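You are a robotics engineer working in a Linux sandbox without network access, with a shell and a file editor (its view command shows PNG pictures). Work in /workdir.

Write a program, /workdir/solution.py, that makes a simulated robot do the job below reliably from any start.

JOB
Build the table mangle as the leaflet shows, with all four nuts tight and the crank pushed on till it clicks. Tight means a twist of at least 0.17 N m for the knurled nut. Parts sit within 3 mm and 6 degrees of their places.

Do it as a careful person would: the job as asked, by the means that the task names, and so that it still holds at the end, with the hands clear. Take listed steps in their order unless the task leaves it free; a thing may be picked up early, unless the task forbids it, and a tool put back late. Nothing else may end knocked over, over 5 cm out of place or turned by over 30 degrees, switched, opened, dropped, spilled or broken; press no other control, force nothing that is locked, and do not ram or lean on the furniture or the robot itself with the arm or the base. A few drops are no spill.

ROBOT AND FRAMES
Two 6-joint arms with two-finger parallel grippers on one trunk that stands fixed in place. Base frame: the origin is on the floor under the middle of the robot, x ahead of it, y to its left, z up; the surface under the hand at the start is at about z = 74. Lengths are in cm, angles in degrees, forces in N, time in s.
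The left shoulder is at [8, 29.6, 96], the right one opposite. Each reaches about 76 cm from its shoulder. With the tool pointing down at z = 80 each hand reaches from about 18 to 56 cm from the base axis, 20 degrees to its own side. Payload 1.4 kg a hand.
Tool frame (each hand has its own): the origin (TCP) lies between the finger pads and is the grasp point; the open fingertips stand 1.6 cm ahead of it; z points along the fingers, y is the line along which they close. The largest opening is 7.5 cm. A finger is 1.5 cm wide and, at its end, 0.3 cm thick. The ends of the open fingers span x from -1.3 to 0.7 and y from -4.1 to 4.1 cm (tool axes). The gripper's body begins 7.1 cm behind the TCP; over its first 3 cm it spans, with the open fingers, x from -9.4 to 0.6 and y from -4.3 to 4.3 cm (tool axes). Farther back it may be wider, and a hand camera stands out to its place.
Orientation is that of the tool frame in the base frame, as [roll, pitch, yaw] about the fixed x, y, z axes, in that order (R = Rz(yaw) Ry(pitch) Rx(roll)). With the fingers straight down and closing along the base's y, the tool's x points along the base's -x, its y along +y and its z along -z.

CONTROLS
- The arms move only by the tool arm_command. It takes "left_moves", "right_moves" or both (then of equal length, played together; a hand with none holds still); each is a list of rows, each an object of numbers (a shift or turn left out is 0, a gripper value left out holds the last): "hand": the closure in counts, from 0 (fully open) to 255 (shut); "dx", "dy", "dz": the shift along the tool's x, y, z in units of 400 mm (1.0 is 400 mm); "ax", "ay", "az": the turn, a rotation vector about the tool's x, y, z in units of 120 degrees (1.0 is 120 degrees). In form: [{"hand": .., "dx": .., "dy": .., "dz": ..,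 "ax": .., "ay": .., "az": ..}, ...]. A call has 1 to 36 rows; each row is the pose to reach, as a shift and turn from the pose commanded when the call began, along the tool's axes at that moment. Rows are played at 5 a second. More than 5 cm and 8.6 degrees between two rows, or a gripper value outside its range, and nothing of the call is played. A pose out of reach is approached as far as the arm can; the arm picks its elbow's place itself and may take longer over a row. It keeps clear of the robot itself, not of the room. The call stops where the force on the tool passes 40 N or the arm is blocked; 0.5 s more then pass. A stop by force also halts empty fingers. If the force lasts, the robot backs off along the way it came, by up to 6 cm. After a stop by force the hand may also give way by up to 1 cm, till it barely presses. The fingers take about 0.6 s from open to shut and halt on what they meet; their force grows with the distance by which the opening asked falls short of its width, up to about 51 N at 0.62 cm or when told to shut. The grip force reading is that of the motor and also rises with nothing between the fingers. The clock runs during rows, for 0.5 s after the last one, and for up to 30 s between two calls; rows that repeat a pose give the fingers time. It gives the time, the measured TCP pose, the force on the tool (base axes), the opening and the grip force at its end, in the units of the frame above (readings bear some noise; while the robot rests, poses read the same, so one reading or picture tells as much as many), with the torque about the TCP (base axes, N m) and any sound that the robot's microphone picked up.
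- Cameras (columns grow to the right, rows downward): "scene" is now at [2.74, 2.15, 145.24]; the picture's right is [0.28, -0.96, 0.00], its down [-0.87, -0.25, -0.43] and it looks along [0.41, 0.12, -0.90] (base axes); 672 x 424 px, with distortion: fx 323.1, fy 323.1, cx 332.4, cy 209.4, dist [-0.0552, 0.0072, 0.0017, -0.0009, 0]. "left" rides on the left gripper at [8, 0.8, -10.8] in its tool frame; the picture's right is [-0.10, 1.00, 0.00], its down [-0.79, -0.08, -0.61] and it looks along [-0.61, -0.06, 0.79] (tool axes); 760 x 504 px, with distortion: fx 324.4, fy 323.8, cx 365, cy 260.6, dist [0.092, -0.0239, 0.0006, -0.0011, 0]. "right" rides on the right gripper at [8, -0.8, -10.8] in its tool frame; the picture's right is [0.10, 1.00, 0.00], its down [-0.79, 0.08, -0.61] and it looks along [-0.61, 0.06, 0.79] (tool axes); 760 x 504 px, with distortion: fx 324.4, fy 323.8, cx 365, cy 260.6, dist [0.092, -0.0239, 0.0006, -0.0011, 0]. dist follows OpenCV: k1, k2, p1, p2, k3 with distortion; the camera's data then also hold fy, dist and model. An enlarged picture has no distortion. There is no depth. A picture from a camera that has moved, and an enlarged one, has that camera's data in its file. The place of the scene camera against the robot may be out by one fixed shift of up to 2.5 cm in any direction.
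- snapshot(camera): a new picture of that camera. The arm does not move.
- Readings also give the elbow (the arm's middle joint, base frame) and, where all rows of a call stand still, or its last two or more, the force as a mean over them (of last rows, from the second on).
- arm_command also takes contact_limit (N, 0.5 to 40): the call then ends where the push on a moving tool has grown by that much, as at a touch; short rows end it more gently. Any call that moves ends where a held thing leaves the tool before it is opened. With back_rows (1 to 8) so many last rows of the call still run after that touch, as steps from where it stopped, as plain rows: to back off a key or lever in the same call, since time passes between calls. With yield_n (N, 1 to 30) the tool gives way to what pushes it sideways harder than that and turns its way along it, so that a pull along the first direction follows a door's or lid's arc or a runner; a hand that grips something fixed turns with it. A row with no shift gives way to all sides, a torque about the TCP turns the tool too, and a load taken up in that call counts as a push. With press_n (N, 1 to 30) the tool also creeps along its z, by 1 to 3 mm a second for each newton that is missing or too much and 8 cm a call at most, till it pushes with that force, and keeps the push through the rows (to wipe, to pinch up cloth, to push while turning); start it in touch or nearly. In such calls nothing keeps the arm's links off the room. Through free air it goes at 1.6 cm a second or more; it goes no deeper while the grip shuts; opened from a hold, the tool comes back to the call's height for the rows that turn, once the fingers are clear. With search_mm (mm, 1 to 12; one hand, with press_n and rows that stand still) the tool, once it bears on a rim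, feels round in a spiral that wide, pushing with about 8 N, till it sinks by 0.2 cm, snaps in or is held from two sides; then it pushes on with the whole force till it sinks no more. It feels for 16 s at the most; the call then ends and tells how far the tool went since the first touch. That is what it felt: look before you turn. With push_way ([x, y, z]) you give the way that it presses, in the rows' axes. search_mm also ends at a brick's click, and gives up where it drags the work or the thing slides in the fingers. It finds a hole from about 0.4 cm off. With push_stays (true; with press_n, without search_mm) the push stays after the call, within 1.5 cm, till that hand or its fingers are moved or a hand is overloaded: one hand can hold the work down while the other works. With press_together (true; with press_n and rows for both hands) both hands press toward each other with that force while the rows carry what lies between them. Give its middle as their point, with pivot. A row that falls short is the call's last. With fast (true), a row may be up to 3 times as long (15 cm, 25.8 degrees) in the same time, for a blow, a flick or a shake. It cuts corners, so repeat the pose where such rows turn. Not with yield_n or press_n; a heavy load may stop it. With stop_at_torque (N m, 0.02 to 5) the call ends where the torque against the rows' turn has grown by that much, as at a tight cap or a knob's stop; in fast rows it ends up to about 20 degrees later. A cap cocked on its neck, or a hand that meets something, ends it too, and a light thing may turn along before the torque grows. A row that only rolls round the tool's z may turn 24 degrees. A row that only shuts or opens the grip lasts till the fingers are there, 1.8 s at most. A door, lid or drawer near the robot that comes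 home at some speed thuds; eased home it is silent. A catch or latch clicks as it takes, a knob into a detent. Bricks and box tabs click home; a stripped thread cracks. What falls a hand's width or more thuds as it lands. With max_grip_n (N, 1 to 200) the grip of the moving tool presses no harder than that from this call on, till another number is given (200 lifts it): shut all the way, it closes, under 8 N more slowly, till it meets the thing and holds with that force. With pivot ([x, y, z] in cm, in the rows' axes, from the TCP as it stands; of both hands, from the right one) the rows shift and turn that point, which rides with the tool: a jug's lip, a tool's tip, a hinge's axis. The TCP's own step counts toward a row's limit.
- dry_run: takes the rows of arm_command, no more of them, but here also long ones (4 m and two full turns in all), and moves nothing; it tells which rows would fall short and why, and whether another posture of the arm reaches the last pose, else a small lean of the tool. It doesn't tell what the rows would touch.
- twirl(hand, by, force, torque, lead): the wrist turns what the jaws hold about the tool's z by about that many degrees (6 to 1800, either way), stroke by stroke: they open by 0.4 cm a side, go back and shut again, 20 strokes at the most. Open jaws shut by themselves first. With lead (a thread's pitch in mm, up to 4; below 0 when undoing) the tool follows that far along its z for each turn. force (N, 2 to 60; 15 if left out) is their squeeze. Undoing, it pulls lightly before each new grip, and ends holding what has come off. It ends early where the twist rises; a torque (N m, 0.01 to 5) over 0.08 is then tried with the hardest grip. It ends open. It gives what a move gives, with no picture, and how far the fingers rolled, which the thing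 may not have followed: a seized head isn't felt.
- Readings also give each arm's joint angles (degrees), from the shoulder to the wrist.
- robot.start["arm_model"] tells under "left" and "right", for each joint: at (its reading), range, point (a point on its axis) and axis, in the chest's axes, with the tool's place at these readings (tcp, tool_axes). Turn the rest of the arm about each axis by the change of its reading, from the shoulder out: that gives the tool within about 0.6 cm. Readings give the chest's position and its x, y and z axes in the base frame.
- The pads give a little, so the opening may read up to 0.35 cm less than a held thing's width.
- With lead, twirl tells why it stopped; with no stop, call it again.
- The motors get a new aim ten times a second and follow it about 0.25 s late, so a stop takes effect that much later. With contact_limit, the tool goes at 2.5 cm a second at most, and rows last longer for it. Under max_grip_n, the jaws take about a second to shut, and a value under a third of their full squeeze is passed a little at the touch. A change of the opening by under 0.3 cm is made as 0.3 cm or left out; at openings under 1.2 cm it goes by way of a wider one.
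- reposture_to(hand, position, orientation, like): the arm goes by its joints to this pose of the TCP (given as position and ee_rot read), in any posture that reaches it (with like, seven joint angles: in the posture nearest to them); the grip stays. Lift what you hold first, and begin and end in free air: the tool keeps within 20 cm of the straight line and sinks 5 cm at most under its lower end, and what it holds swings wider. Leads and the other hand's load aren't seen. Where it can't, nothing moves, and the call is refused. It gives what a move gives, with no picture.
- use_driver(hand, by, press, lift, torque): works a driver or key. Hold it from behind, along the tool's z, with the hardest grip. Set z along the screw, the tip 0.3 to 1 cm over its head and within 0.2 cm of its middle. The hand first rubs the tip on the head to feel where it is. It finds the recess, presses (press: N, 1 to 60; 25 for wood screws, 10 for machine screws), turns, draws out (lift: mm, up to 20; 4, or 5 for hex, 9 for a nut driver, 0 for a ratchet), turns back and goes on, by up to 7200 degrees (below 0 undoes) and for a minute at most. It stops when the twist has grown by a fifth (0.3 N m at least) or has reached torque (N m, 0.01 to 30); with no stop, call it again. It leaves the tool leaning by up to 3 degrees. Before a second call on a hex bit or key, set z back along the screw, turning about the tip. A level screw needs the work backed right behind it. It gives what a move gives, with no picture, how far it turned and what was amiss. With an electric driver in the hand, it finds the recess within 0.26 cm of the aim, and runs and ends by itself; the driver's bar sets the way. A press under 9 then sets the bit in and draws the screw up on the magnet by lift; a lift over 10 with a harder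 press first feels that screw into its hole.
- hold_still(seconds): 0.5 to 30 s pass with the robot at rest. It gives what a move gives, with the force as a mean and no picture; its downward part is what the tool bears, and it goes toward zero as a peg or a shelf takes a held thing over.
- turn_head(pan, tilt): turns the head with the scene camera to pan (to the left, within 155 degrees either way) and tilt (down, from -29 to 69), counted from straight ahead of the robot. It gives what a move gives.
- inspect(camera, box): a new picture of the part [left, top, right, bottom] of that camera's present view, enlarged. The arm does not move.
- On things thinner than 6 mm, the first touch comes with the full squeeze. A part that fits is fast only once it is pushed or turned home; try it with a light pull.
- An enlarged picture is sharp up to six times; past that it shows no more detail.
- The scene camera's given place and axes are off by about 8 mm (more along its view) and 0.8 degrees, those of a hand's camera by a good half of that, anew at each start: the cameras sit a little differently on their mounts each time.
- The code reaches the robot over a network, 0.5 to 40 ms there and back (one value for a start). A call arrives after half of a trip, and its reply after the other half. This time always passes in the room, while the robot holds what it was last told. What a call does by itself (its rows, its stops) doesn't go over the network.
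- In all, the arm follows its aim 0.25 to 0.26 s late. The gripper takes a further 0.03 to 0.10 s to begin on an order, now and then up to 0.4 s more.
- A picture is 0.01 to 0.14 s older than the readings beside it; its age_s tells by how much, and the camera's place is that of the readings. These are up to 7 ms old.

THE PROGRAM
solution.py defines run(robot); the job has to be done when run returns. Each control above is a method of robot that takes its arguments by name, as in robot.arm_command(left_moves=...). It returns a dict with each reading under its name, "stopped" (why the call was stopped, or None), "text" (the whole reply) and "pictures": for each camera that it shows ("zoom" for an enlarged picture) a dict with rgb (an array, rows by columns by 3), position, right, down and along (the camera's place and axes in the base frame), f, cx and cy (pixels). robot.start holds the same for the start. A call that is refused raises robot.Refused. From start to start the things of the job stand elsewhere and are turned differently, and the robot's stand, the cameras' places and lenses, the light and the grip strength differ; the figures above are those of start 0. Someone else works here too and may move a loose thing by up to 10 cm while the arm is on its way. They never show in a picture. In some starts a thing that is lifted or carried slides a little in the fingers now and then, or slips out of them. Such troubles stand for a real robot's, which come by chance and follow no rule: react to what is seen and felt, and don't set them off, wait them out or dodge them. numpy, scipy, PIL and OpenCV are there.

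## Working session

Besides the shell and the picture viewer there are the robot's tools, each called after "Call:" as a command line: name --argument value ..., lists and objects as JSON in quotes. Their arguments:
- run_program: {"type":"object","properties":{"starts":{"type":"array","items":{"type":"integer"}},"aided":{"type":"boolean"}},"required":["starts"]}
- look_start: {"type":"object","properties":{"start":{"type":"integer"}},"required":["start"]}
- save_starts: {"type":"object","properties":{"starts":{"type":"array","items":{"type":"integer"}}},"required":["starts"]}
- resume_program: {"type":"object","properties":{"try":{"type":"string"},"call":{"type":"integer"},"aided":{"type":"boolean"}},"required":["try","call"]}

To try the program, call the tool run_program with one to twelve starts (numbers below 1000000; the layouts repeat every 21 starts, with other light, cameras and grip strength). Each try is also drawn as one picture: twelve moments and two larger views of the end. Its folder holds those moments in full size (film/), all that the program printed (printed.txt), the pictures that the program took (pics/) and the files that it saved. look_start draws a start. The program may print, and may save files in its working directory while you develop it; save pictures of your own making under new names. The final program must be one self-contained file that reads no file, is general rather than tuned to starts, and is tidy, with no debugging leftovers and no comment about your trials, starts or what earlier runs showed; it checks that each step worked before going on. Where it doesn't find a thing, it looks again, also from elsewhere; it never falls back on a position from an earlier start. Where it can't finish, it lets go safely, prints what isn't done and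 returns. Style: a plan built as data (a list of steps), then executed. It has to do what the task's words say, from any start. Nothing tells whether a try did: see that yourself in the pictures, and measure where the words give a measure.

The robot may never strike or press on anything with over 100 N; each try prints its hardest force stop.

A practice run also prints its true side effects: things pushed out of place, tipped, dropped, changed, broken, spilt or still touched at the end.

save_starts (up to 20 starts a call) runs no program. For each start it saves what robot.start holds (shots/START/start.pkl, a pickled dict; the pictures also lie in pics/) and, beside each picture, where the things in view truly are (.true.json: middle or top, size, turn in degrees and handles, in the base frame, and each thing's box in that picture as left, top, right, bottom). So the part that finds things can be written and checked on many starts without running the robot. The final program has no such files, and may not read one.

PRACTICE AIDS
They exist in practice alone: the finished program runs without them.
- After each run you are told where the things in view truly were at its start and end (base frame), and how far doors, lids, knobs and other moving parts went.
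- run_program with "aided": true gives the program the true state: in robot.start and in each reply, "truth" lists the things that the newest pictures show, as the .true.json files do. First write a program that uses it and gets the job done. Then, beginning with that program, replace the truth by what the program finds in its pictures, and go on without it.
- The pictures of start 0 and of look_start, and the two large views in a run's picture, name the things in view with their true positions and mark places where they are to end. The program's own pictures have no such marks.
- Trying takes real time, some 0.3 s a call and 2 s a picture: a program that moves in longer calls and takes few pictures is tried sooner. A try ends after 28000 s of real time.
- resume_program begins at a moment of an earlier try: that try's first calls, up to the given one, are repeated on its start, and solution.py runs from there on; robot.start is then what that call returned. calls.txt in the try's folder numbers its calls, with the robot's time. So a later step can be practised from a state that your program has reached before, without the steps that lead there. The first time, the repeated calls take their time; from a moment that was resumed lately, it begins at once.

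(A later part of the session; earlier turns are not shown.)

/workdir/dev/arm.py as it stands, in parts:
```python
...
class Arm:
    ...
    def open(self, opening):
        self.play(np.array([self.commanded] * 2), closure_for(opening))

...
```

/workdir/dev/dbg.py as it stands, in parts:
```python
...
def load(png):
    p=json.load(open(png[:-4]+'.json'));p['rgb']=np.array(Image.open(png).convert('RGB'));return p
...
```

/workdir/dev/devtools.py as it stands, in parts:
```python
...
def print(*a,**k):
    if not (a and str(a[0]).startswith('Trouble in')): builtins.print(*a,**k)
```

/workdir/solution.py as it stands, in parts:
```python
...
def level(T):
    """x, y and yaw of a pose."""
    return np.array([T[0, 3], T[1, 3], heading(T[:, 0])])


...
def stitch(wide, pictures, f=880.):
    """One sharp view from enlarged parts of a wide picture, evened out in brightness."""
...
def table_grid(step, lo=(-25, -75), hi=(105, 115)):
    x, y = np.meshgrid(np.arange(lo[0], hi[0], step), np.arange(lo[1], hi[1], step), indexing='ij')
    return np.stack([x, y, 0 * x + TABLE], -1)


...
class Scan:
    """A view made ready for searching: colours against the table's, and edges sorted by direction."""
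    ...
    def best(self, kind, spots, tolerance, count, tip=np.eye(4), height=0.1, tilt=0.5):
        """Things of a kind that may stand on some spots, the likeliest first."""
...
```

```bash
cd /workdir; sed -n 1694,1866p solution.py; grep -n "def back_off" -A32 solution.py
```

```text
class Stock:
    """The things that have been found, and the table that they lie on."""

    def __init__(self):
        self.things, self.ghosts, self.outline, self.dropped = [], [], None, False
        self.grid = table_grid(1.)
        self.seen = np.zeros(self.grid.shape[:2], bool)

    def of_kind(self, *kinds):
        return [t for t in self.things if t.kind in kinds]

    def missing(self, kinds=PARTS):
        return [kind for kind in kinds if len(self.of_kind(kind)) < kind.count]

    @property
    def frame(self):
        return self.of_kind(FRAME)[0]

    @property
    def assembly(self):
        return [self.frame] + [t for t in self.things if t.place is not None]

    def set_frame(self, T):
        self.frame.T = T
        for thing in self.things:
            if thing.place is not None:
                thing.T = T @ thing.place

    def carry(self, T):
        """Moves the whole map."""
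        for thing in self.things:
            thing.T = T @ thing.T
        self.outline = apply(T, section(self.outline, 2, TABLE))[:, :2]

    def in_frame(self, thing):
        """Whether a loose thing has come to lie in or on the frame."""
        return (np.abs(apply(inv(self.frame.T), thing.centre)[:2]) < (15, 7.5)).all() or thing.centre[2] > TABLE + 5

    def believable(self, thing):
        """Whether a find is good enough.

        It has to be better where finds of its kind have come to nothing, and while a thing like it is missing as well."""
        count = sum(t.kind is thing.kind and np.linalg.norm(t.centre - thing.centre) < 1 + t.shape.radius for t in self.ghosts)
        return thing.score > 0.3 + 0.08 * max(0, count - 1) + 0.14 * (thing.kind in PLAIN and len(self.missing(PLAIN)) > 1)

    def clashes(self, thing):
        """Whether a find reaches into the leaflet, whose drawings may look like parts."""
        points = apply(thing.T, thing.kind.skin)
        return any(np.mean(t.shape.distance(apply(inv(t.T), points)) < 0) > 0.15 for t in self.of_kind(LEAFLET))

    def cover(self, thing):
        """The things that may hide parts of a thing."""
        return [(t.shape, t.T, 0.05) for t in self.things
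                if t is not thing and np.linalg.norm(t.centre - thing.centre) < t.shape.radius + thing.shape.radius + 12]

    def ground(self, points):
        """Points set down on the table, or on the flat things that lie there."""
        out = np.array(points, float)
        out[..., 2] = TABLE
        for thing in self.of_kind(PEG_BOARD, BOARD, CRADLE, FRAME):
            if thing.place is None:
                corners = thing.shape.solids[0].corners
                over = (np.abs(apply(inv(thing.T), out)[..., :2]) < corners.max(0)[:2]).all(-1)
                out[..., 2] = np.where(over, np.maximum(out[..., 2], thing.T[2, 3] + corners[:, 2].max()), out[..., 2])
        return out

    def screen(self, scan, *without):
        """Hides the known things in a scan, but for the flat ones that others may lie on."""
        for thing in self.things:
            flat = thing.kind in (BOARD, PEG_BOARD) and thing.place is None or thing.kind is PAN and self.dropped
            if thing not in without and not flat and not (thing.kind is CRADLE and self.missing(ROLLERS)):
                shape = FRAME_SIDES if thing.kind is FRAME and self.dropped else thing.shape
                scan.hide(shape, thing.T, 0.25 * scan.scale(thing.centre))

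    def find_large(self, scan, kind, height=0.1):
        """Adds the missing things of one kind that a scan shows."""
        step = 1.4 if kind is LEAFLET else 0.7
        spots = table_grid(step).reshape(-1, 3)
        spots = spots[(inset(self.outline, spots) > (-1 if kind is PAN else -3)) & (self.ground(spots)[:, 2] < TABLE + 1.3)]
        uv = scan.view.project(spots + (0, 0, 1 if kind is FRAME else kind.shape.centre[2]))
        reach = 3 * scan.scale(scan.view.on_plane(scan.view.size / 2, TABLE)) if kind in (CRANK, RAIL) else 3
        painted = cv2.morphologyEx((scan.paint(kind.paint) & ~scan.hidden).astype(np.uint8), cv2.MORPH_OPEN, disc(2.5))
        spots = spots[(lookup(cv2.dilate(painted, np.ones((int(2 * reach),) * 2)), uv) > 0) & scan.view.inside(uv, -100)]
        if kind in ROLLERS:
            spots = spots + (0, 0, ON_CRADLE)
        found = scan.best(kind, spots, 0.7 * step, 7 + kind.count, height=height) if len(spots) else []
        for thing in found:
            apart = all(np.linalg.norm(thing.centre - t.centre) > 4 for t in self.things if t.kind is not CRADLE)
            if self.missing([kind]) and self.believable(thing) and apart and not self.clashes(thing):
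                self.things.append(thing)
                if kind not in (BOARD, PEG_BOARD):
                    scan.hide(thing.shape, thing.T, 0.25 * scan.scale(thing.centre))
        rollers = [t.T for t in self.of_kind(*ROLLERS) if t.place is None]
        if len(rollers) == 2 and gap(*rollers)[0] < 12 and self.missing([CRADLE]):
            middle = np.mean(rollers, 0)[:3, 3]
            self.things.append(Thing(CRADLE, on_table([middle[0], middle[1], heading(rollers[0][:, 0])])))
            scan.hide(CRADLE.shape, self.things[-1].T, 0.8 * scan.scale(middle))

    def landings(self, kind, spot, n=12000):
        """Poses in which a large part that has fallen near some spot may have come to rest on the other things."""
        rng, relief = np.random.default_rng(0), Relief([(t.shape, t.T) for t in self.things], False)
        points = kind.skin[::1 + len(kind.skin) // 150] - kind.shape.centre
        centres = np.c_[rng.normal(spot[:2], 5, (n, 2)), np.zeros(n)]
        yaws, rests = spin(2, rng.uniform(0, 2 * np.pi, n)), np.array(kind.rests)[rng.integers(len(kind.rests), size=n), :3, :3]
        T, tilts = np.tile(shift(z=np.inf), (n, 1, 1)), np.zeros((n, 2))
        for change in [(0, 0)] + [size * way for size in (0.3, 0.25, 0.2, 0.1, 0.05, 0.025) for way in circle(1, n=4)]:
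            R = yaws @ spin(1, tilts[:, 0] + change[0]) @ spin(0, tilts[:, 1] + change[1]) @ rests
            X = points @ R.transpose(0, 2, 1) + centres[:, None]
            height = (relief.under(X, 0.1) - X[..., 2]).max(1)
            lower = height < T[:, 2, 3]
            T[lower, :3] = np.concatenate([R, np.c_[centres[:, :2], height][..., None]], -1)[lower]
            tilts[lower] += change
        return T

    def find_fallen(self, scan, kind, spot):
        """The large part that a scan shows lying on or against other things near some spot, or None."""
        T, view, others = self.landings(kind, spot), scan.view, self.of_kind(kind)
        paint = reduce(np.minimum, [1 - 0.7 * (view.mask(t.shape, t.T) > 0) for t in others], np.where(scan.hidden, 0.55, scan.paint(kind.paint)))
        share = lookup(paint, view.project(apply(T, kind.skin[::1 + len(kind.skin) // 100]))).mean(1)
        starts, cover = [T[k] for k in np.argsort(-share)[:500] if share[k] > 0.45], [(t.shape, t.T, 0.05) for t in self.assembly]
        if not starts:
            return None
        score, T, _ = best_fit([view], kind.shape, starts, stiffness(0.7, 4.), 0.45, cover, 12, 0.1)
        shown = len(in_sight(view, kind.shape, T, cover, 9999)[0]) / len(kind.shape.outline(apply(inv(T), scan.eye))[0])
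        thing = Thing(kind, T, score * min(1., 2 * shown) - 0.1)
        return thing if self.believable(thing) and all(np.linalg.norm(thing.centre - t.centre) > 4 for t in others) else None

    def sunk(self, thing):
        """How deep a thing reaches into the table or the flat things on it."""
        points = apply(thing.T, thing.shape.points[::7])
        flats = [t for t in self.of_kind(PEG_BOARD, BOARD) if t.place is None]
        return max([TABLE - points[:, 2].min()] + [-t.shape.distance(apply(inv(t.T), points)).min() for t in flats])

    def identify(self, scan, paint, point, spread, count=3):
        """The small part of some paint that fits best near a point: lying level, or else tipped on an edge."""
        steps = np.arange(-spread, spread + 0.01, 0.2)
        spots = self.ground(point + np.array([(a, b, 0) for a in steps for b in steps]))
        around = section(circle(1.8 + spread / 2), 2, 0)
        uphill = (self.ground(point + around)[:, 2] - TABLE) @ around
        found = []
        for kind in [kind for kind in PARTS if kind.small and kind.paint == paint]:
            for height in np.unique(spots[:, 2].round(1)):
                found += [(t.score, t) for t in scan.best(kind, spots[spots[:, 2].round(1) == height], 0.2, count, height=0.01, tilt=0.3)]
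            if np.linalg.norm(uphill) > 0.5 and kind is not SPRING and max(found, default=(0,), key=lambda f: f[0])[0] < 0.72:
                for angle in (14, 30):
                    tip = pose(rot(unit(np.cross(uphill, (0, 0, 1))) * math.radians(angle)))
                    found += [(t.score - 0.06, t) for t in scan.best(kind, spots * (1, 1, 0) + (0, 0, TABLE), 0.2, count, tip, 0.1, 10)]
        return max(found, key=lambda f: f[0] - 0.15 * (self.sunk(f[1]) > 0.35), default=(0, None))[1]

    def find_small(self, scan, enlarge=None):
        """Adds the missing small parts that a scan shows; enlarge gives a closer scan of a place."""
        found = []
        for paint in sorted({kind.paint for kind in self.missing() if kind.small}):
            for point in scan.blobs(paint):
                thing = self.identify(scan, paint, point, 1.)
                if thing and thing.score > 0.15 and enlarge:
                    thing = self.identify(enlarge(thing.centre), paint, thing.centre, 0.6, 3)
                found += [thing] if thing else []
        found.sort(key=lambda t: -t.score)
        for thing in found:
            apart = all(np.linalg.norm(thing.centre - t.centre) > 1.7 for t in self.things if t.kind.small)
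            if self.missing([thing.kind]) and self.believable(thing) and apart:
                self.things.append(thing)


# ---------------------------------------------------------------- looking round

SCENE_TILES = [[x, y, x + 240, y + 151] for y in (0, 136, 273) for x in (0, 216, 432)]
LANDMARKS = (FRAME, BOARD, RAIL, PEG_BOARD, TOP_ROLLER, DRIVE_ROLLER)
LARGE = (RAIL, DRIVE_ROLLER, TOP_ROLLER, BOARD, PEG_BOARD, PAN, CRANK)
UNKNOWN_TABLE = Shape([box(16, 100, -70, 110, TABLE, TABLE + STUD_TOP + 1)])


1247:    def back_off(self, relief):
1248-        """Draws the tool out of whatever it is close to; where the robot would not let it, after a step aside."""
1249-        self.commanded, T = self.measured, self.T
1250-        asides = np.array([shift(x, y) @ T for radius in (0.8, 2.) for x, y in circle(radius, n=12)])
1251-        points = apply(asides, hand(self.opening)[1])
1252-        merits = clearance(asides, self.opening) - 50 * (points[..., 2] < relief.under(points, 0.1)).mean(1)
1253-        for start in [T, *asides[np.argsort(-merits)[:10]]]:
1254-            goal = self.way_out(start, relief)
1255-            if goal is T:
1256-                return
1257-            way = [goal] if start is T else [start, goal]
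1258-            if goal is not None and self.allows(way):
1259-                return self.move(way, 1.)
1260-
1261-    def allows(self, goals):
1262-        """Whether the robot would take the tool through some poses without meeting itself."""
1263-        q, room = self.joints(np.array(goals))
1264-        moves = {self.side + '_moves': self.rows(chain(self.side, q)[0])}
1265-        return room.min() > 0 and 'would meet' not in self.robot.dry_run(**moves)['text']
1266-
1267-    def open(self, opening):
1268-        self.play(np.array([self.commanded] * 2), closure_for(opening))
1269-
1270-    def close(self):
1271-        self.play(np.array([self.commanded] * 4), 255, max_grip_n=200)
1272-
1273-    def look(self, points=None, spare=1., area=None):
1274-        """An enlarged picture that shows some points or an area of the camera's picture, or else all of it."""
1275-        if points is not None:
1276-            area = picture_box(self.camera, apply(inv(self.T @ self.mount), points), spare)
1277-        area = area or [0, 0, *self.camera['rgb'].shape[1::-1]]
1278-        picture = self.robot.inspect(camera=self.side, box=area)['pictures']['zoom']
1279-        view = View(picture)
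```

```bash
cd /workdir; cat > /tmp/mont.py <<'E'
import sys,glob
from PIL import Image,ImageDraw
d=sys.argv[1]; names=sys.argv[3:]
W,H=380,270
cols=4; rows=(len(names)+cols-1)//cols
M=Image.new('RGB',(W*cols,H*rows))
for i,n in enumerate(names):
    f=glob.glob(f'{d}/pics/{n}_*.png')[0]
    im=Image.open(f).convert('RGB'); im.thumbnail((W,H))
    ImageDraw.Draw(im).text((3,3),n,fill=(255,255,0))
    M.paste(im,(W*(i%cols),H*(i//cols)))
M.save(sys.argv[2])
E
python3 /tmp/mont.py runs/060_start123 /tmp/m123.png 670 679 680 681 684 685 686 690 691 692 696 709 713 726 730 731
```

```text
(no output)
```

View /tmp/m123.png

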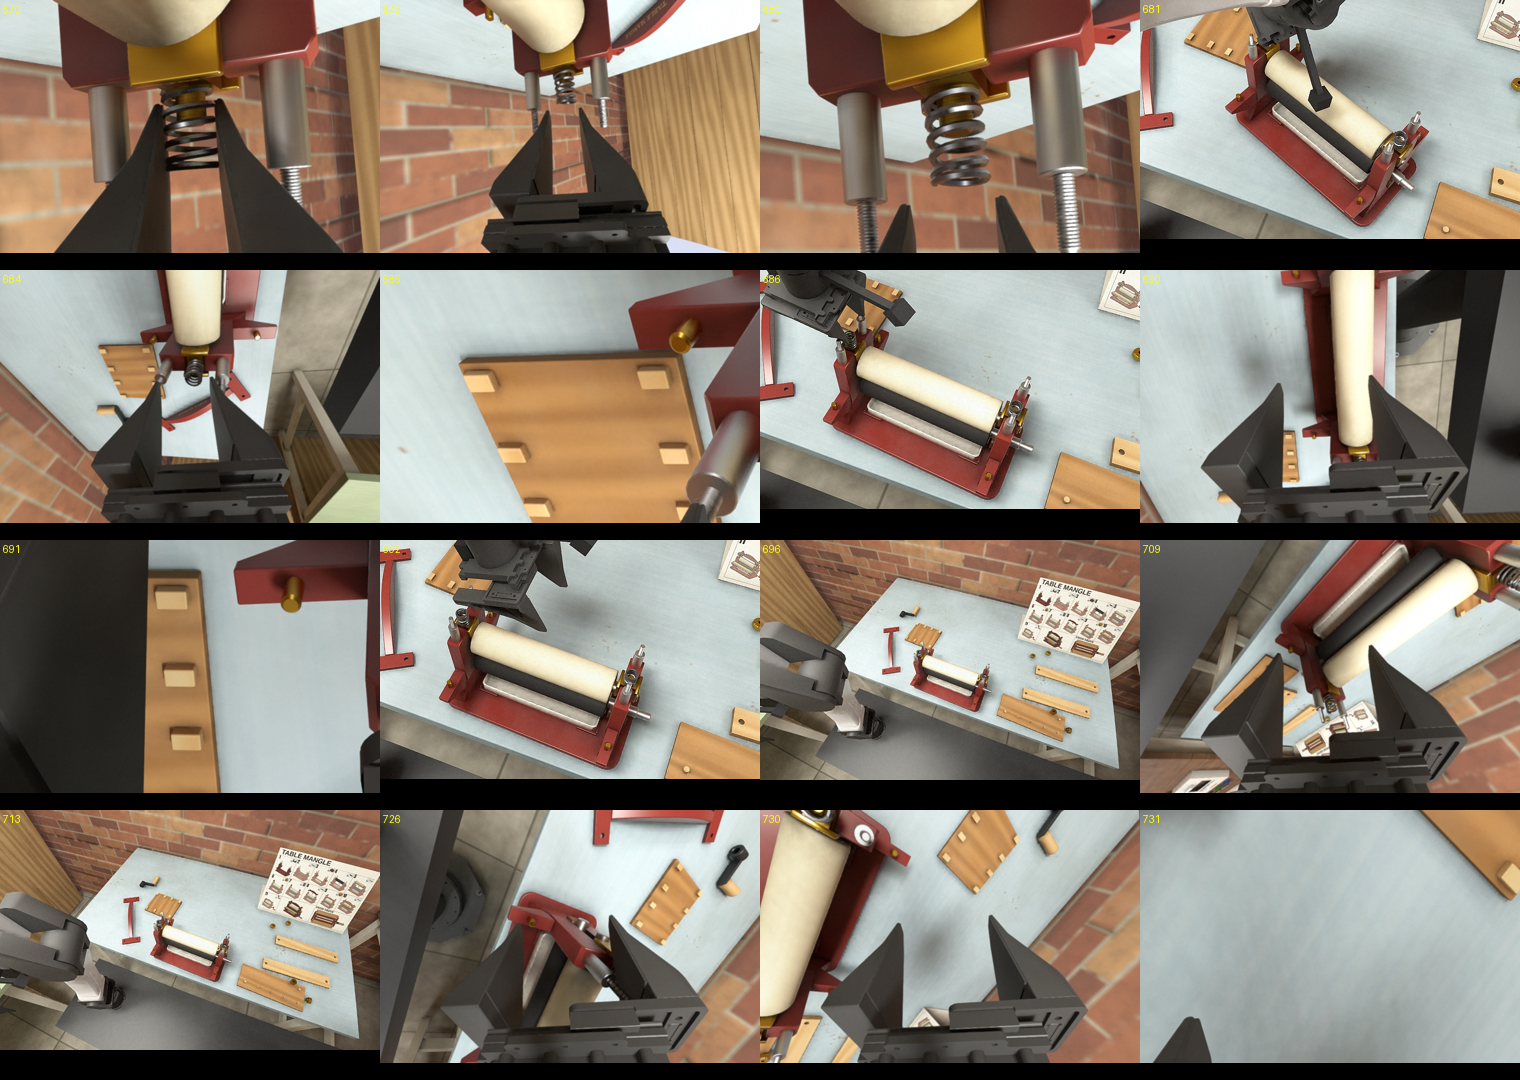

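```bash
cd /workdir; grep -n "    def free" solution.py; sed -n '/    def free(/,/    def back_off/p' solution.py; sed -n 1432,1623p solution.py
```

```text
1064:    def free(self, q, relief, opening, margin=0., load=None, shy=True):
2415:    def free_poses(self, thing, keep_off=(), count=420):
    def free(self, q, relief, opening, margin=0., load=None, shy=True):
        """Whether the arm, with a load given by points in the tool's frame, is clear at these joint angles."""
        T, balls = self.pose(q), chain(self.side, q)[1]
        _, finger_points, body_points = hand(opening)
        ok = (relief.clear(apply(T, finger_points), 0.1 + margin) & relief.clear(balls, 4.2 + min(margin, 1.)) &
              relief.clear(apply(T, body_points), 0.35 + margin + min(margin, 0.25), 0.3 + margin) &
              (np.minimum(q - RANGES[:, 0], RANGES[:, 1] - q).min(-1) > 1.5))
        if load is not None:
            ok &= relief.clear(apply(T, load), max(0.2, margin), margin)
        if shy:
            mine = np.concatenate([balls, apply(T, HAND_BALLS)], -2)
            ok &= np.linalg.norm(mine[..., None, :] - self.other.balls(), axis=-1).min((-1, -2)) > 11 + margin
        return ok

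    def shuns(self, T):
        """How often the arm has failed near each of some poses."""
        return sum(np.linalg.norm((T - U)[..., :3, :] * (7, 7, 7, 1), axis=(-1, -2)) < 4 for U in self.shunned)

    def balls(self):
        T, balls = chain(self.side, self.q)
        return np.vstack([balls, apply(T, HAND_BALLS)])

    def bulk(self, spare):
        """The arm and its hand as things that may be in a camera's way."""
        T, balls = chain(self.side, self.q)
        joints = [foot(self.side), balls[0], balls[5], balls[1], balls[2], apply(T, (-4.4, 0, -12))]
        links = [tube(a - 2 * unit(b - a), b + 2 * unit(b - a), 3.2) for a, b in [*zip(joints, joints[1:]), (balls[2], balls[4])]]
        return [(Shape(links), np.eye(4), spare), (hand(self.opening)[0], self.T, 0.15), (HAND_EXTRAS, self.T, 0.15)]

    def take_reply(self, reply):
        for arm in (self, self.other):
            arm.reply, arm.measured = reply, reading_pose(reply, arm.side)
            arm.clicked |= 'snap' in reply['text'] or 'click' in reply['text']
        return reply

    def rows(self, commands):
        """The rows for as many of some commanded poses as fit into one call."""
        steps = untwist(inv(self.commanded) @ commands[:36])
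        steps = np.c_[steps[:, :3] / 40, np.degrees(steps[:, 3:]) / 120]
        n = int(np.argmax(np.r_[np.maximum(np.abs(steps[:, :3]).max(1), np.linalg.norm(steps[:, 3:], axis=1)), 2] > 1))
        return [dict(zip(('dx', 'dy', 'dz', 'ax', 'ay', 'az'), map(float, step))) for step in steps[:n]]

    def play(self, commands, closure=None, **options):
        """Plays commanded poses as rows. Returns why the arm stopped, or None."""
        while len(commands):
            rows = self.rows(commands)
            if closure is not None:
                rows[0]['hand'] = closure
            reply = self.take_reply(self.robot.arm_command(**{self.side + '_moves': rows}, **options))
            if 'out of reach' in reply['text']:
                self.shunned.append(self.pose(solve_joints(self.side, commands[-1])[0]))
            if reply['stopped'] or 'out of reach' in reply['text']:
                self.commanded = self.measured
                return reply['stopped'] or CUT_SHORT
            self.commanded, commands = commands[len(rows) - 1], commands[len(rows):]
        return None

    def rest(self):
        """Waits till the arm has stopped swaying."""
        for _ in range(6):
            before = self.measured
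            self.take_reply(self.robot.hold_still(seconds=0.5))
            if gap(before, self.measured)[0] < 0.08:
                break

    def settle(self):
        """After a move through free air, a command that the arm did not follow has been cut short by the robot."""
        self.rest()
        distance, angle = gap(self.commanded, self.measured)
        if (distance > 0.5 or angle > 2) and (self.held is None or self.held.kind.small):
            self.commanded = self.measured
        self.sag = np.zeros(6)
        self.learn_sag()

    def glide(self, goals, step=1.5, **options):
        """Straight lines through some poses. Returns why the arm stopped, or None."""
        stops = [self.aim] + list(np.reshape(goals, (-1, 4, 4)))
        q, room = self.joints(np.concatenate([between(a, b, step, 3 * step if step < 2 else 8) for a, b in zip(stops, stops[1:])]))
        if room.min() < 0:
            raise Trouble('a straight move leaves the reach of the arm')
        return self.play(chain(self.side, q)[0], **options)

    def move(self, goals, step=1.5, **options):
        stopped = self.glide(goals, step, **options)
        if stopped:
            raise Trouble(f'the {self.side} arm was stopped: {stopped}')

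    def withdraw(self, T, step=1.):
        """Moves straight toward a pose, as far as the arm reaches."""
        way = between(self.aim, T, 0.5)
        count = np.argmin(np.r_[self.joints(way)[1] > 0.5, False])
        if count:
            self.move(way[count - 1], step)

    def sweep_through(self, poses, closure=None, **options):
        """Works the fingers where the tool stands, then plays poses as rows. Returns why the arm stopped, or None."""
        return self.play(np.array([self.commanded, *chain(self.side, self.joints(np.array(poses))[0])[0]]), closure, **options)

    def reach(self, T, step=1.):
        """A short straight move through free air that allows for the arm's sag."""
        self.move([T @ inv(twist(self.sag))] * 2, step)
        self.rest()
        self.check_arrival()
        self.learn_sag()

    def check_arrival(self):
        """Raises Trouble if the robot has held the tool back from a pose in free air."""
        if gap(self.commanded, self.measured)[0] > (0.7 if self.held is None or self.held.kind.small else 2.5):
            self.shunned.append(self.aim)
            self.commanded = self.measured
            raise Trouble(f'the {self.side} arm does not get where it is sent')

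    def feel(self, T, step=0.5, limit=16.):
        """A slow straight move that ends at a touch. Returns whether it went all the way."""
        return not self.glide([T @ inv(twist(self.sag))] * 2, step, contact_limit=limit)

    def strain(self, T, force):
        """How far the joints give, in degrees, when the tool pushes with some force at a pose."""
        q = self.joints(T)[0][..., None, :]
        levers = (chain(self.side, q + np.eye(6) / 2)[0] - chain(self.side, q - np.eye(6) / 2)[0])[..., :3, 3]
        return np.degrees(np.degrees(levers @ force) / 100 / JOINT_STIFFNESS)

    def push(self, T, *forces):
        """Holds the tool at a pose while it pushes with one force after another. Returns why it stopped, or None."""
        q = self.joints(T)[0]
        stops = [solve_joints(self.side, self.commanded)[0]] + [q + self.strain(T, force) for force in forces]
        rows = np.vstack([line_of(a, b, (0.3, 0.3, 0.3, 2, 2, 2))[1:] for a, b in zip(stops, stops[1:])] + [stops[-1]] * 2)
        return self.play(chain(self.side, rows)[0])

    def learn_sag(self):
        excess = untwist(inv(self.aim) @ self.T) - self.sag
        size = np.linalg.norm(excess[:3]) + 15 * np.linalg.norm(excess[3:])
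        self.sag = self.sag + excess * size ** 2 / (size ** 2 + 0.3 ** 2)

    def travel(self, T, relief, opening=None):
        """Goes to a pose round everything on the table."""
        load = None if self.held is None else apply(self.in_hand, self.held.kind.skin)
        if not self.free(solve_joints(self.side, self.commanded)[0], relief, self.opening, 0., load, shy=False):
            self.back_off(relief)
        goal, room = self.joints(T)
        start = solve_joints(self.side, self.commanded)[0]
        closing = [] if opening is None else np.arange(opening, self.opening - 0.5)
        if len(closing) and all(self.free(start, relief, width, 0.6, shy=False) for width in closing):
            self.open(opening)
        width = self.opening if opening is None else max(opening, self.opening)
        ends = np.array([start, goal])
        for margin in (2., 1.2, 0.6, 0.3, 0.):
            if room > 0 and self.free(ends, relief, width, margin, load)[int(not margin):].all():
                route = find_route(start, goal, lambda q: self.free(q, relief, width, margin, load),
                                   JOINT_PACE, JOINT_SPREAD, self.rng, 150)
                if route:
                    break
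        else:
            raise Trouble(f'no free way for the {self.side} arm')
        step, commands = 3.5 if self.held is None else 2.2, []
        for a, b in zip(route, route[1:]):
            fine = chain(self.side, line_of(a, b, 1.))[0]
            steps = np.array([gap(p, q) for p, q in zip(fine, fine[1:])]) / (step, 7.)
            n = max(1, math.ceil(steps.max() * len(steps)))
            commands += list(chain(self.side, np.linspace(a, b, n + 1)[list(range(1, n + 1)) + [n]])[0])
        outset = self.commanded
        stopped = self.play(np.array(commands), None if opening is None else closure_for(opening))
        if stopped == CUT_SHORT:
            self.retrace([outset] + commands)
        if stopped:
            raise Trouble(f'the {self.side} arm was stopped: {stopped}')
        self.settle()

    def retrace(self, commands):
        """Goes back to the first of some commanded poses, by way of those that the tool has passed."""
        passed = np.argmin([np.dot(gap(command, self.measured), (1, 0.3)) for command in commands])
        way = [self.commanded] + commands[:max(1, passed)][::-1]
        self.play(np.concatenate([between(a, b, 2.2, 7.) for a, b in zip(way, way[1:])]))

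    def way_out(self, T, relief):
        """The nearest pose in free air to which the tool may be drawn straight up or back from a pose, or None."""
        load = None if self.held is None else apply(self.in_hand, self.held.kind.skin)
        ways = unit([(0, 0, 1), (0, 0, 1) - T[:3, 2], -T[:3, 2], (0, 0, 1) + unit(foot(self.side) - T[:3, 3])])
        goals = np.array([shift(*way * length) @ T for length in np.arange(0, 14) for way in ways])
        q, room = self.joints(goals)
        ok = (room > 0) & self.free(q, relief, self.opening, 0.6, load, shy=False) & (clearance(goals, self.opening) > 1.2)
        return None if not ok.any() else T if ok[0] else goals[np.argmax(ok / (1 + self.shuns(goals)))]

    def back_off(self, relief):
def stitch(wide, pictures, f=880.):
    """One sharp view from enlarged parts of a wide picture, evened out in brightness."""
    views, whole = [View(p) for p in pictures], View(wide)
    lo = np.min([-v.c * f / v.f for v in views], 0)
    size = tuple(int(n) for n in np.max([(v.size - 1 - v.c) * f / v.f for v in views], 0) - lo)
    total, weight = np.zeros(size[::-1] + (3,), np.float32), np.zeros(size[::-1], np.float32)
    glare = np.zeros(size[::-1], bool)
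    for v in views:
        uv = np.stack(np.meshgrid(*[np.arange(10, n - 10, 6.) for n in v.size]), -1)
        a = sample(cv2.blur(v.rgb, (7, 7)), uv) + 1.
        b = sample(cv2.blur(whole.rgb, (3, 3)), (uv - v.c) * whole.f / v.f + whole.c) + 1.
        usable = (np.maximum(a, b).max(-1) < 245) & (a.min(-1) > 40)
        gain = np.float32(0.85 * (np.median((b / a)[usable], 0) if usable.sum() > 50 else 1))
        M = np.c_[np.eye(2) * f / v.f, -lo - v.c * f / v.f]
        inset = cv2.distanceTransform(np.pad(v.valid[1:-1, 1:-1], 1), cv2.DIST_L1, 3)
        w = cv2.warpAffine(inset.clip(0, 20) ** 2, M, size)
        total += cv2.warpAffine(v.rgb, M, size, flags=cv2.INTER_CUBIC, borderMode=cv2.BORDER_REPLICATE) * w[..., None] * gain
        weight += w
        glare |= cv2.warpAffine(v.glare.astype(np.uint8), M, size) > 0
    rgb = (total / np.maximum(weight, 1e-3)[..., None]).clip(0, 255).astype(np.uint8)
    view = View(dict(pictures[0], rgb=rgb, f=f, cx=-lo[0], cy=-lo[1]))
    view.valid, view.glare = (weight > 0.5).astype(np.uint8), glare
    return view


def table_grid(step, lo=(-25, -75), hi=(105, 115)):
    x, y = np.meshgrid(np.arange(lo[0], hi[0], step), np.arange(lo[1], hi[1], step), indexing='ij')
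    return np.stack([x, y, 0 * x + TABLE], -1)


def lookup(image, uv):
    ij = np.round(uv).astype(int)
    return image[..., np.clip(ij[..., 1], 0, image.shape[-2] - 1), np.clip(ij[..., 0], 0, image.shape[-1] - 1)]


class Scan:
    """A view made ready for searching: colours against the table's, and edges sorted by direction."""

    def __init__(self, view, region, tint=None):
        """region holds points that lie mostly on the table; tint is the table's colour in this camera, if known."""
        self.view, self.eye = view, view.T[:3, 3]
        self.hidden = view.valid == 0
        self.hide_all(view.cover)
        uv = view.project(region)
        uv = uv[view.inside(uv) & ~lookup(self.hidden, uv)]
        tones = lookup(view.tones(1.2).transpose(2, 0, 1), uv).T if len(uv) > 30 else view.tones(1.2)[::4, ::4].reshape(-1, 3)
        bright = np.percentile(tones[:, 0], 80)
        tones = tones[tones[:, 0] >= bright - 0.7]
        bare = tones[tones[:, 2] <= (np.percentile(tones[:, 2], 10) if tint is None else tint[1]) + 0.05]
        self.white = np.median(bare, 0) if len(bare) > 0.04 * len(tones) else np.r_[bright + 0.15, tint]
        if tint is not None:
            self.white[1:] = (self.white[1:] + tint) / 2
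        tones = view.tones(1.2) - self.white
        self.tones = np.dstack([tones, tones[..., 2] / np.maximum(tones[..., 1], 0.1)])
        self._paints, self._ridges = {}, {}

    def hide(self, shape, T, grow=2):
        self.hidden |= cv2.dilate(self.view.mask(shape, T), disc(grow)) > 0

    def hide_all(self, cover):
        for shape, T, grow in cover:
            self.hide(shape, T, 4 + (grow > 1) * grow * self.scale(apply(T, shape.centre)))

    def scale(self, point):
        """Pixels per centimetre at a point."""
        return self.view.f / max(3., apply(inv(self.view.T), point)[2])

    def paint(self, name):
        if name not in self._paints:
            mask = (cv2.inRange(self.tones, *PAINTS[name]) > 0) | (self.view.glare & (name in PALE))
            if name == 'steel':
                width = int(5 * self.scale(self.view.on_plane(self.view.size / 2, TABLE)))
                mask &= cv2.morphologyEx(self.tones[..., 0].copy(), cv2.MORPH_BLACKHAT, np.ones((width, width))) > 0.35
            self._paints[name] = mask
        return self._paints[name]

    def keep_to(self, outline):
        """Hides what lies beyond an outline on the table."""
        size = self.view.size
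        uv = np.stack(np.meshgrid(np.arange(0, size[0], 4.), np.arange(0, size[1], 4.)), -1)
        beyond = inset(outline, self.view.on_plane(uv + 1.5, TABLE)) < 0.4
        self.hidden |= beyond.repeat(4, 0).repeat(4, 1)[:size[1], :size[0]]

    def ridges(self, pixels):
        """For eight directions, the strength of the best edge within so many pixels."""
        pixels = max(1, round(pixels))
        if pixels not in self._ridges:
            image = self.view.tones(1.2)
            gx, gy = cv2.Sobel(image, -1, 1, 0, scale=0.25), cv2.Sobel(image, -1, 0, 1, scale=0.25)
            xx, yy, xy = (gx * gx).sum(2), (gy * gy).sum(2), (gx * gy).sum(2)
            strength, angle = (xx + yy) / (xx + yy + 0.1 ** 2), np.arctan2(2 * xy, xx - yy)
            self._ridges[pixels] = np.array([
                cv2.dilate((255 * strength * np.maximum(np.cos(angle - k * np.pi / 4), 0) ** 2).astype(np.uint8), disc(pixels))
                for k in range(8)])
        return self._ridges[pixels]

    def table(self):
        """The outline of the table's top, as far as it shows."""
        grid = table_grid(0.5)
        uv = self.view.project(grid)
        bare = lookup(self.paint('table') & ~self.hidden, uv) & self.view.inside(uv)
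        _, labels, sizes, _ = cv2.connectedComponentsWithStats(cv2.morphologyEx(bare.astype(np.uint8), cv2.MORPH_OPEN, disc(3)))
        areas = np.r_[0, sizes[1:, cv2.CC_STAT_AREA]]
        patches = [grid[labels == k] for k in np.argsort(-areas) if areas[k] > 200]

        def joined(patch):
            a, b = patch[::5], patches[0][::20]
            i, j = np.unravel_index(np.linalg.norm(a[:, None] - b, axis=-1).argmin(), (len(a), len(b)))
            return np.sum(~lookup(self.hidden, self.view.project(line_of(a[i], b[j], 1.)))) < 21

        return cv2.convexHull(np.vstack([patches[0], *filter(joined, patches[1:])])[:, :2].astype(np.float32))[:, 0]

    def candidates(self, kind, spots, tolerance, count, tip):
        """The poses of a kind, standing on some spots, whose outline and paint agree best with the picture."""
        view, shape, found = self.view, kind.shape, []
        paint = np.where(self.hidden, 0.55, self.paint(kind.paint)).astype(np.float32)
        solids = [s for s in shape.solids if s.tag not in ('shaft', 'handle', 'stud', 'spacer', 'peg')]
        rng = np.random.default_rng(0)
        weights = np.array([np.prod(np.sort(np.ptp(s.corners, axis=0))[1:]) for s in solids])
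        inner = np.array([0.3 * s.corners.mean(0) + 0.7 * rng.dirichlet(np.full(len(s.corners), 0.1)) @ s.corners
                          for s in rng.choice(solids, 24, p=weights / weights.sum())])
        patches = np.unique(np.floor(spots[:, :2] / max(10, shape.radius)), axis=0, return_inverse=True)[1].ravel()
        for way, rest in enumerate(kind.rests):
            for yaw in kind.yaws(rest, min(20., math.degrees(1.6 * tolerance / shape.radius))):
                R = set_down(shape, tip @ turn_z(yaw) @ rest)
                share = lookup(paint, view.project(spots[:, None] + apply(R, inner))).mean(1)
                for patch in np.unique(patches[share > 0.5]):
                    k = np.nonzero((share > 0.5) & (patches == patch))[0]
                    middle = spots[k].mean(0)
                    index = shape.outline(apply(inv(R), self.eye - middle))[0]
                    index = index[np.linspace(0, len(index) - 1, 70).astype(int)]
                    points = apply(R, shape.points[index])
                    step = view.project(middle + points + 0.05 * shape.tangents[index] @ R[:3, :3].T) - view.project(middle + points)
                    direction = np.round(np.arctan2(step[:, 0], -step[:, 1]) * 8 / np.pi).astype(int) % 8
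                    ij = np.clip(view.project(spots[k, None] + points).round(), 0, view.size - 1).astype(int)
                    edges = self.ridges(tolerance * self.scale(spots.mean(0)))[direction, ij[..., 1], ij[..., 0]] / 255
                    score = np.where(self.hidden[ij[..., 1], ij[..., 0]], 0.4, edges).mean(1) * (0.5 + share[k] / 2)
                    if kind.small:
                        uv = view.project(middle + points)
                        rays = circle(1, n=16)
                        rim = uv[np.argmax(uv @ rays.T, 0)] + rays * 0.45 * self.scale(middle) - view.project(middle)
                        score *= 1 - 0.8 * lookup(paint, view.project(spots[k, None]) + rim).mean(1)
                    found += [(score[i], way, shift(*spots[k[i]]) @ R) for i in np.argsort(-score)[:1 if kind.small else 2]]
        chosen, ways = [], set()
        for score, way, T in sorted(found, key=lambda f: -f[0]):
            new = kind.small and way not in ways and score > 0.15
            if new or len(chosen) < count and not any(likeness(kind, T, U) < 3.5 * tolerance for U in chosen):
                chosen.append(T)
                ways.add(way)
        return chosen

    def agreement(self, kind, T, tolerance):
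        """How well a kind at a pose explains the edges and the paint in the picture (0 to 1), and how much of it shows."""
        view, shape = self.view, kind.shape
        t, whole = Trace(view, shape, T, 2.5 * tolerance), len(shape.outline(apply(inv(T), self.eye))[0])
        if t.n < 10:
            return 0., 0.
        shown = ~lookup(self.hidden, t.uv)
        weights = (0.5 + 0.5 * t.contour) * shown
        edges = weights @ t.support(T, tolerance) / max(weights.sum(), 1.)
        mask = view.mask(shape, T)
        x, y, w, h = cv2.boundingRect(cv2.dilate(mask, np.ones((31, 31))))
        mask, paint, open_ = (a[y:y + h, x:x + w] for a in (mask, self.paint(kind.paint), ~self.hidden))
        within, rim = (mask > 0) & open_, (cv2.dilate(mask, disc(min(15, 0.5 * t.scale))) > mask) & open_
        fill, spill = paint[within].sum() / (within.sum() + 1), paint[rim].sum() / (rim.sum() + 1)
        edges = edges ** 0.6 if kind is PAN else edges * (0.8 + 0.25 * bore_shows(view, T)) if kind is NUT else edges
        return edges * min(1., fill / 0.6) * max(0., 1 - 1.5 * spill * kind.small), shown.mean() * min(1., t.n / min(whole, 500))

    def best(self, kind, spots, tolerance, count, tip=np.eye(4), height=0.1, tilt=0.5):
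        """Things of a kind that may stand on some spots, the likeliest first."""
        things = []
        for T in self.candidates(kind, spots, tolerance, count, tip):
            hold = stiffness((1 + height, 1 + height, height), (tilt, tilt, 10), pose(T[:3, :3].T, kind.shape.centre))
            fine = max(0.04, 1.1 / self.scale(T[:3, 3]))
            T = best_fit([self.view], kind.shape, [T], hold, tolerance * 0.7, fine=fine)[1]
            score, shown = self.agreement(kind, T, fine)
            things.append(Thing(kind, T, score * min(1., 0.4 + shown) if shown > 0.25 else 0.))
        return sorted(things, key=lambda t: -t.score)

    def blobs(self, paint):
        """Places where a patch of some paint stands that may be a small part."""
        mask = self.paint(paint) & ~self.hidden
        mask = cv2.morphologyEx(cv2.morphologyEx(mask.astype(np.uint8), cv2.MORPH_CLOSE, disc(2)), cv2.MORPH_OPEN, disc(2.5))
        depth = cv2.GaussianBlur(cv2.distanceTransform(mask, cv2.DIST_L2, 3), (0, 0), 2)
        peaks = np.argwhere((depth == cv2.dilate(depth, disc(8))) & (depth > 2))
        peaks = peaks[np.argsort(-depth[tuple(peaks.T)])]
        out = []
        for (v, u), point in zip(peaks, self.view.on_plane(peaks[:, ::-1], TABLE + 1.3)):
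            if 0.22 < depth[v, u] / self.scale(point) < 2 and all(np.linalg.norm(point - other) > 1.9 for other in out):
                out.append(point)
        return out[:14]
```

```bash
cd /workdir; for n in 679 684 690 696 697; do cat runs/060_start123/pics/${n}_*.json; echo; done; ls dev | tr '\n' ' ' | cut -c1-3000; echo; ls runs/060_start128/pics | grep png | awk 'NR>=95 && NR<=175' | tr '\n' ' '
```

```text
{"position": [34.53, 14.19, 95.89], "right": [-0.687, 0.6886, 0.2322], "down": [0.2654, -0.0597, 0.9623], "along": [0.6765, 0.7226, -0.1418], "f": 338.3, "cx": 366.9, "cy": 260.6, "age_s": 0.023}
{"position": [32.68, 17.12, 106.89], "right": [-0.9569, 0.2721, -0.1011], "down": [0.1547, 0.7727, 0.6156], "along": [0.2456, 0.5734, -0.7816], "f": 338.3, "cx": 366.9, "cy": 260.6, "age_s": 0.02}
{"position": [38.03, 11.49, 110.75], "right": [-0.9825, 0.1837, 0.0298], "down": [0.1853, 0.9499, 0.2518], "along": [0.018, 0.253, -0.9674], "f": 338.3, "cx": 366.9, "cy": 260.6, "age_s": 0.04}
{"position": [3.66, 2.94, 146.18], "right": [0.336, -0.9419, 0.0], "down": [-0.7991, -0.285, -0.5293], "along": [0.4985, 0.1778, -0.8484], "f": 325.3, "cx": 332.4, "cy": 209.4, "fy": 325.3, "dist": [-0.0552, 0.0072, 0.0017, -0.0009, 0], "model": "radial", "age_s": 0.04}
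{"position": [3.66, 2.94, 146.18], "right": [0.336, -0.9419, 0.0], "down": [-0.7991, -0.285, -0.5293], "along": [0.4985, 0.1778, -0.8484], "f": 817.3, "cx": 902.6, "cy": 570.1, "age_s": 0.026}
__pycache__ a1.py a2.py a3.pkl a3.py a4.py arm.py build.py c1.py d1.py d10.py d2.py d3.py d4.py d5.py d6.py d7.py d8.py d9.py dbg.py devtools.py doc.txt dryB.pkl e1.py e10.py e11.py e12.py e13.py e14.py e15.py e2.py e3.py e4.py e5.py e6.py e7.py e8.py e9.py e_20.py e_21.py e_22.py e_23.py e_24.py e_25.py ed.py find.py frame0.pkl g1.py g2.pkl g2.py geo.py h1.py job.py k0.py k1.py kin.py lib0.py look.py m1.py m2.py maps.py mont.py move.py names.py old p1.py p2.py p3.py p4.py parts.py parts0.py q1.py q10.py q11.py q12.py q13.py q14.py q2.py q3.py q4.py q5.py q6.py q7.py q8.py q9.py s1.py s2.py s3.py s4.py s5.py s6.py see.py shop.py sight.pkl space.py t1.py t10.py t2.py t3.py t4.py t5.py t6.py t7.py t8.py t9.py t_dry.py t_dry2.py t_fall.py t_map.py t_q.py t_rests.py u1.py u2.py u3.py u4.py u5.py u6.py u7.py u8.py v1.py v10.py v11.py v12.py v2.py v3.py v4.py v5.py v6.py v7.py v8.py v9.py w1.py w2.py w3.py x1.py x1.txt x2.py x2.txt x3.py 

1125_zoom.png 1128_zoom.png 1129_zoom.png 112_zoom.png 1132_zoom.png 1135_zoom.png 113_zoom.png 114_zoom.png 115_zoom.png 116_zoom.png 117_zoom.png 118_zoom.png 119_zoom.png 120_zoom.png 121_zoom.png 122_zoom.png 124_zoom.png 125_zoom.png 126_zoom.png 128_zoom.png 129_zoom.png 131_zoom.png 132_zoom.png 133_zoom.png 134_zoom.png 139_zoom.png 140_zoom.png 146_zoom.png 149_zoom.png 156_zoom.png 165_zoom.png 166_zoom.png 169_zoom.png 178_zoom.png 185_zoom.png 188_zoom.png 206_zoom.png 210_zoom.png 213_zoom.png 228_zoom.png 233_zoom.png 236_zoom.png 249_zoom.png 252_zoom.png 256_zoom.png 267_zoom.png 273_zoom.png 276_zoom.png 292_zoom.png 297_zoom.png 300_zoom.png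 311_zoom.png 315_zoom.png 318_zoom.png 329_zoom.png 333_zoom.png 336_zoom.png 347_zoom.png 350_zoom.png 354_zoom.png 366_zoom.png 369_zoom.png 373_zoom.png 384_zoom.png 390_zoom.png 391_zoom.png 406_scene.png 407_zoom.png 408_zoom.png 409_zoom.png 410_zoom.png 411_zoom.png 412_zoom.png 413_zoom.png 414_zoom.png 415_zoom.png 419_zoom.png 420_zoom.png 423_zoom.png 429_zoom.png 430_zoom.png 
```

```bash
cd /workdir; cat > /tmp/rf.py <<'E'
import sys,json,glob,time,importlib.util
import numpy as np
from PIL import Image
spec=importlib.util.spec_from_file_location('S',sys.argv[1]); S=importlib.util.module_from_spec(spec); spec.loader.exec_module(S)
d='runs/060_start123/pics'
def pic(n):
    f=glob.glob(f'{d}/{n:03d}_*.png')[0]
    p=json.load(open(f[:-4]+'.json')); p['rgb']=np.array(Image.open(f).convert('RGB')); return p
ns=sorted(int(f.split('/')[-1].split('_')[0]) for f in glob.glob(d+'/*_scene.png'))
print(ns)
tint=None
for n in ns[1:2]+[696,713,ns[-1]]:
    view=S.stitch(pic(n),[pic(n+k) for k in range(1,10)])
    view.cover=[(S.ROBOT_BODY,np.eye(4),0.5)]
    scan=S.Scan(view,S.TABLE_MIDDLE,tint)
    tint=scan.white[1:] if tint is None else tint
    c=np.array([38.,14.])
    spots=S.table_grid(0.7,c-13,c+13).reshape(-1,3)
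    t=time.time()
    found=scan.best(S.FRAME,spots,0.5,8)
    print(n,round(time.time()-t,1),[(np.round(S.level(f.T),1).tolist(),round(f.score,2)) for f in found[:4]])
E
python3 /tmp/rf.py solution.py; sed -n 1384,1402p solution.py; grep -n "^class Bundle" -A95 solution.py
```

```text
[0, 9, 110, 628, 696, 713, 736, 756, 773, 796, 813, 830, 850, 867, 885, 905]
9 2.5 [([51.7, 9.3, 86.4], np.float64(0.41)), ([52.0, 9.0, 83.4], np.float64(0.31)), ([51.5, 9.6, 90.7], np.float64(0.28)), ([49.6, 9.7, 77.5], np.float64(0.2))]
696 1.7 [([31.2, 13.3, 90.4], np.float64(0.14)), ([32.3, 13.1, 82.7], np.float64(0.13)), ([30.7, 13.2, 80.7], np.float64(0.11)), ([29.5, 13.1, 86.4], np.float64(0.11))]
713 1.7 [([31.5, 13.3, 88.9], np.float64(0.14)), ([32.3, 13.0, 83.1], np.float64(0.13)), ([30.7, 13.2, 80.7], np.float64(0.12)), ([29.5, 13.1, 86.1], np.float64(0.11))]
905 2.0 [([31.1, 11.7, 89.1], np.float64(0.12)), ([30.3, 10.8, 108.7], np.float64(0.12)), ([30.2, 11.8, 97.6], np.float64(0.11)), ([29.3, 10.9, 103.9], np.float64(0.11))]
def slid_toward(view, shape, T, point, firmness):
    """A pose slid along the line of sight till the shape's middle is nearest to a point; heights count firmness times."""
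    ray, weights = apply(T, shape.centre) - view.T[:3, 3], np.array([1, 1, firmness ** 2])
    return shift(*ray * ((point - view.T[:3, 3]) * weights @ ray / (ray * weights @ ray) - 1)) @ T


def best_fit(views, shape, starts, hold, tolerance, cover=(), keep=6, fine=0.06, anchor=None):
    """Fits a shape from the most promising starting poses, held to each of them or to one anchor.

    Returns the score, the pose and its information."""
    if len(starts) > keep:
        starts = sorted(starts, key=lambda T: -edge_score(views, shape, T, tolerance, cover, 120))[:keep]
    reaches, priors = np.geomspace(3 * tolerance, 2.5 * fine, 4), [(T if anchor is None else anchor, hold) for T in starts]
    fits = [fit_pose(views, shape, T, reaches, prior, cover, 300)[0] for T, prior in zip(starts, priors)]
    k = int(np.argmax([edge_score(views, shape, T, fine, cover) for T in fits])) if len(fits) > 1 else 0
    T, information = fit_pose(views, shape, fits[k], (2.5 * fine, 1.7 * fine), priors[k], cover, 900)
    return edge_score(views, shape, T, fine, cover), T, information


465:class Bundle:
466-    """Bodies that are fitted to several views together. Each hangs on another one by a soft tie; body 0 stands still."""
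467-
468-    def __init__(self):
469-        self.ties, self.places, self.cameras, self.shapes, self.sights = [(0, np.eye(4), np.eye(6))], [np.eye(4)], [], [], []
470-
471-    def add(self, base, anchor, hold, shape=None, cover=(), views=None):
472-        """Adds a body that is expected at some pose in its base. Returns its number."""
473-        self.ties.append((base, anchor, hold))
474-        self.places.append(anchor)
475-        if shape:
476-            self.shapes.append((len(self.places) - 1, shape, cover, views))
477-        return len(self.places) - 1
478-
479-    def carry(self, view, body):
480-        """Lets the camera of a view ride on a body."""
481-        self.cameras.append((view, body, inv(self.pose(body)) @ view.T))
482-
483-    def pose(self, k):
484-        return self.pose(self.ties[k][0]) @ self.places[k] if k else np.eye(4)
485-
486-    def motion(self, k):
487-        """How a body moves, in its own frame, with small changes of all the places."""
488-        own = np.eye(6, 6 * len(self.places), 6 * k)
489-        return own + adjoint(inv(self.places[k])) @ self.motion(self.ties[k][0]) if k else 0 * own
490-
491-    def arrange(self, places):
492-        self.places = list(places)
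493-        for view, body, mount in self.cameras:
494-            view.T = self.pose(body) @ mount
495-
496-    def strains(self):
497-        """For each tie, the way back to its anchor and its pull."""
498-        ways = [untwist(inv(place) @ anchor) for place, (_, anchor, _) in zip(self.places, self.ties)]
499-        return np.concatenate(ways), np.concatenate([hold @ way for way, (_, _, hold) in zip(ways, self.ties)])
500-
501-    def watch(self, most):
502-        """Works out which edges are in sight."""
503-        self.sights = [(body, shape, view, carrier, in_sight(view, shape, self.pose(body), cover, most))
504-                       for body, shape, cover, views in self.shapes for view, carrier, _ in self.cameras if views is None or view in views]
505-
506-    def traces(self, reach, sights=None):
507-        return [(body, carrier, Trace(view, shape, self.pose(body), reach, shown))
508-                for body, shape, view, carrier, shown in (self.sights if sights is None else sights) if len(shown[0]) > 5]
509-
510-    def fit(self, reaches):
511-        for reach in reaches:
512-            traces = self.traces(reach)
513-            for width in WIDTHS:
514-                information, pull = block_diag(*(hold for _, _, hold in self.ties)), self.strains()[1]
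515-                for body, carrier, trace in traces:
516-                    T = self.pose(body)
517-                    H, g = trace.equations(T, width)
518-                    J = self.motion(body) - adjoint(inv(T) @ self.pose(carrier)) @ self.motion(carrier)
519-                    information, pull = information + J.T @ H @ J, pull + J.T @ g
520-                steps = np.linalg.solve(information, pull).reshape(-1, 6)
521-                self.arrange(place @ twist(step) for place, step in zip(self.places, steps))
522-
523-    def share(self, tolerance, sights):
524-        """The mean support of the edges in some of the sights."""
525-        support = [t.support(self.pose(body), tolerance) for body, _, t in self.traces(2.5 * tolerance, sights)]
526-        return np.concatenate(support).mean() if support else 0.
527-
528-    def merit(self, tolerance):
529-        """The support of all edges in sight, less the strain of the ties."""
530-        support = sum(t.support(self.pose(body), tolerance).sum() * min(1., 40 / t.n) for body, _, t in self.traces(2.5 * tolerance))
531-        return support - np.dot(*self.strains()) / 2
532-
533-
534-# ---------------------------------------------------------------- the arms
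535-
536-SIDES = {'left': 1, 'right': -1}
537-RANGES = np.array([[-148, 173], [-88, 118], [2, 175], [-88, 88], [2, 178], [-118, 118]], float)
538-UPPER_ARM, FOREARM, WRIST = 26.4, math.hypot(24.5, 6), 7.4
539-TOOL_DOWN = pose(np.diag([-1., 1, -1]))
540-FULL_OPENING = 7.5
541-# Cross sections of a finger: z, back edge x, inner and outer y counted from the pad.
542-FINGER = [(1.47, -0.1, 0, 0.2), (1.45, -0.39, 0, 0.25), (0.6, -1.19, 0, 0.39), (-0.4, -2.04, 0, 0.58),
543-          (-1.4, -2.87, 0, 0.81), (-2.2, -3.66, 0.1, 1.12), (-3.1, -4.5, 0.15, 1.52), (-4.2, -5.91, 0.25, 1.98),
544-          (-5.1, -8.2, 0.29, 2.34)]
545-FINGER_FRONT = 0.64
546-
547-
548-def foot(side):
549-    """Where the arm's first axis stands, at the shoulder's height."""
550-    return np.array([6., 30 * SIDES[side], 96])
551-
552-
553-def tool(yaw=0., lean=0., roll=0., at=(0, 0, 0)):
554-    """Tool pose: fingers down, leaned forward about the closing line, rolled sideways, then yawed."""
555-    return shift(*at) @ turn_z(yaw) @ turn_y(-lean) @ turn_x(roll) @ TOOL_DOWN
556-
557-
558-def spin(axis, angle):
559-    R = np.zeros(np.shape(angle) + (3, 3))
560-    i, j = (axis + 1) % 3, (axis + 2) % 3
```

```bash
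cd /workdir; ls runs/060_start128/pics | grep png | sort -n | awk -F_ '$1>=480 && $1<=760' | sed 's/_zoom.png//' | tr '\n' ' '
```

```text
480 483 484 485 488 489 490 493 494 495 499 500 501 505 506 507 510 511 512 517 521 527 537 544 546 547 548 555_scene.png 556 557 558 559 560 561 562 563 564 565 570 572 573 574 579_scene.png 580 581 582 583 584 585 586 587 588 589 595 596 597 606 608 609 614 616 623_scene.png 624 625 626 627 628 629 630 631 632 633 637 638 642 644 645 649_scene.png 650 651 652 653 654 655 656 657 658 659 663 664 668 670 671 672 673 674 675 680_scene.png 681 682 683 684 685 686 687 688 689 690 694 695 696 697 700 703 708 711 714 717 725 726 729 734 737 738 739 742 743 744 748 
```

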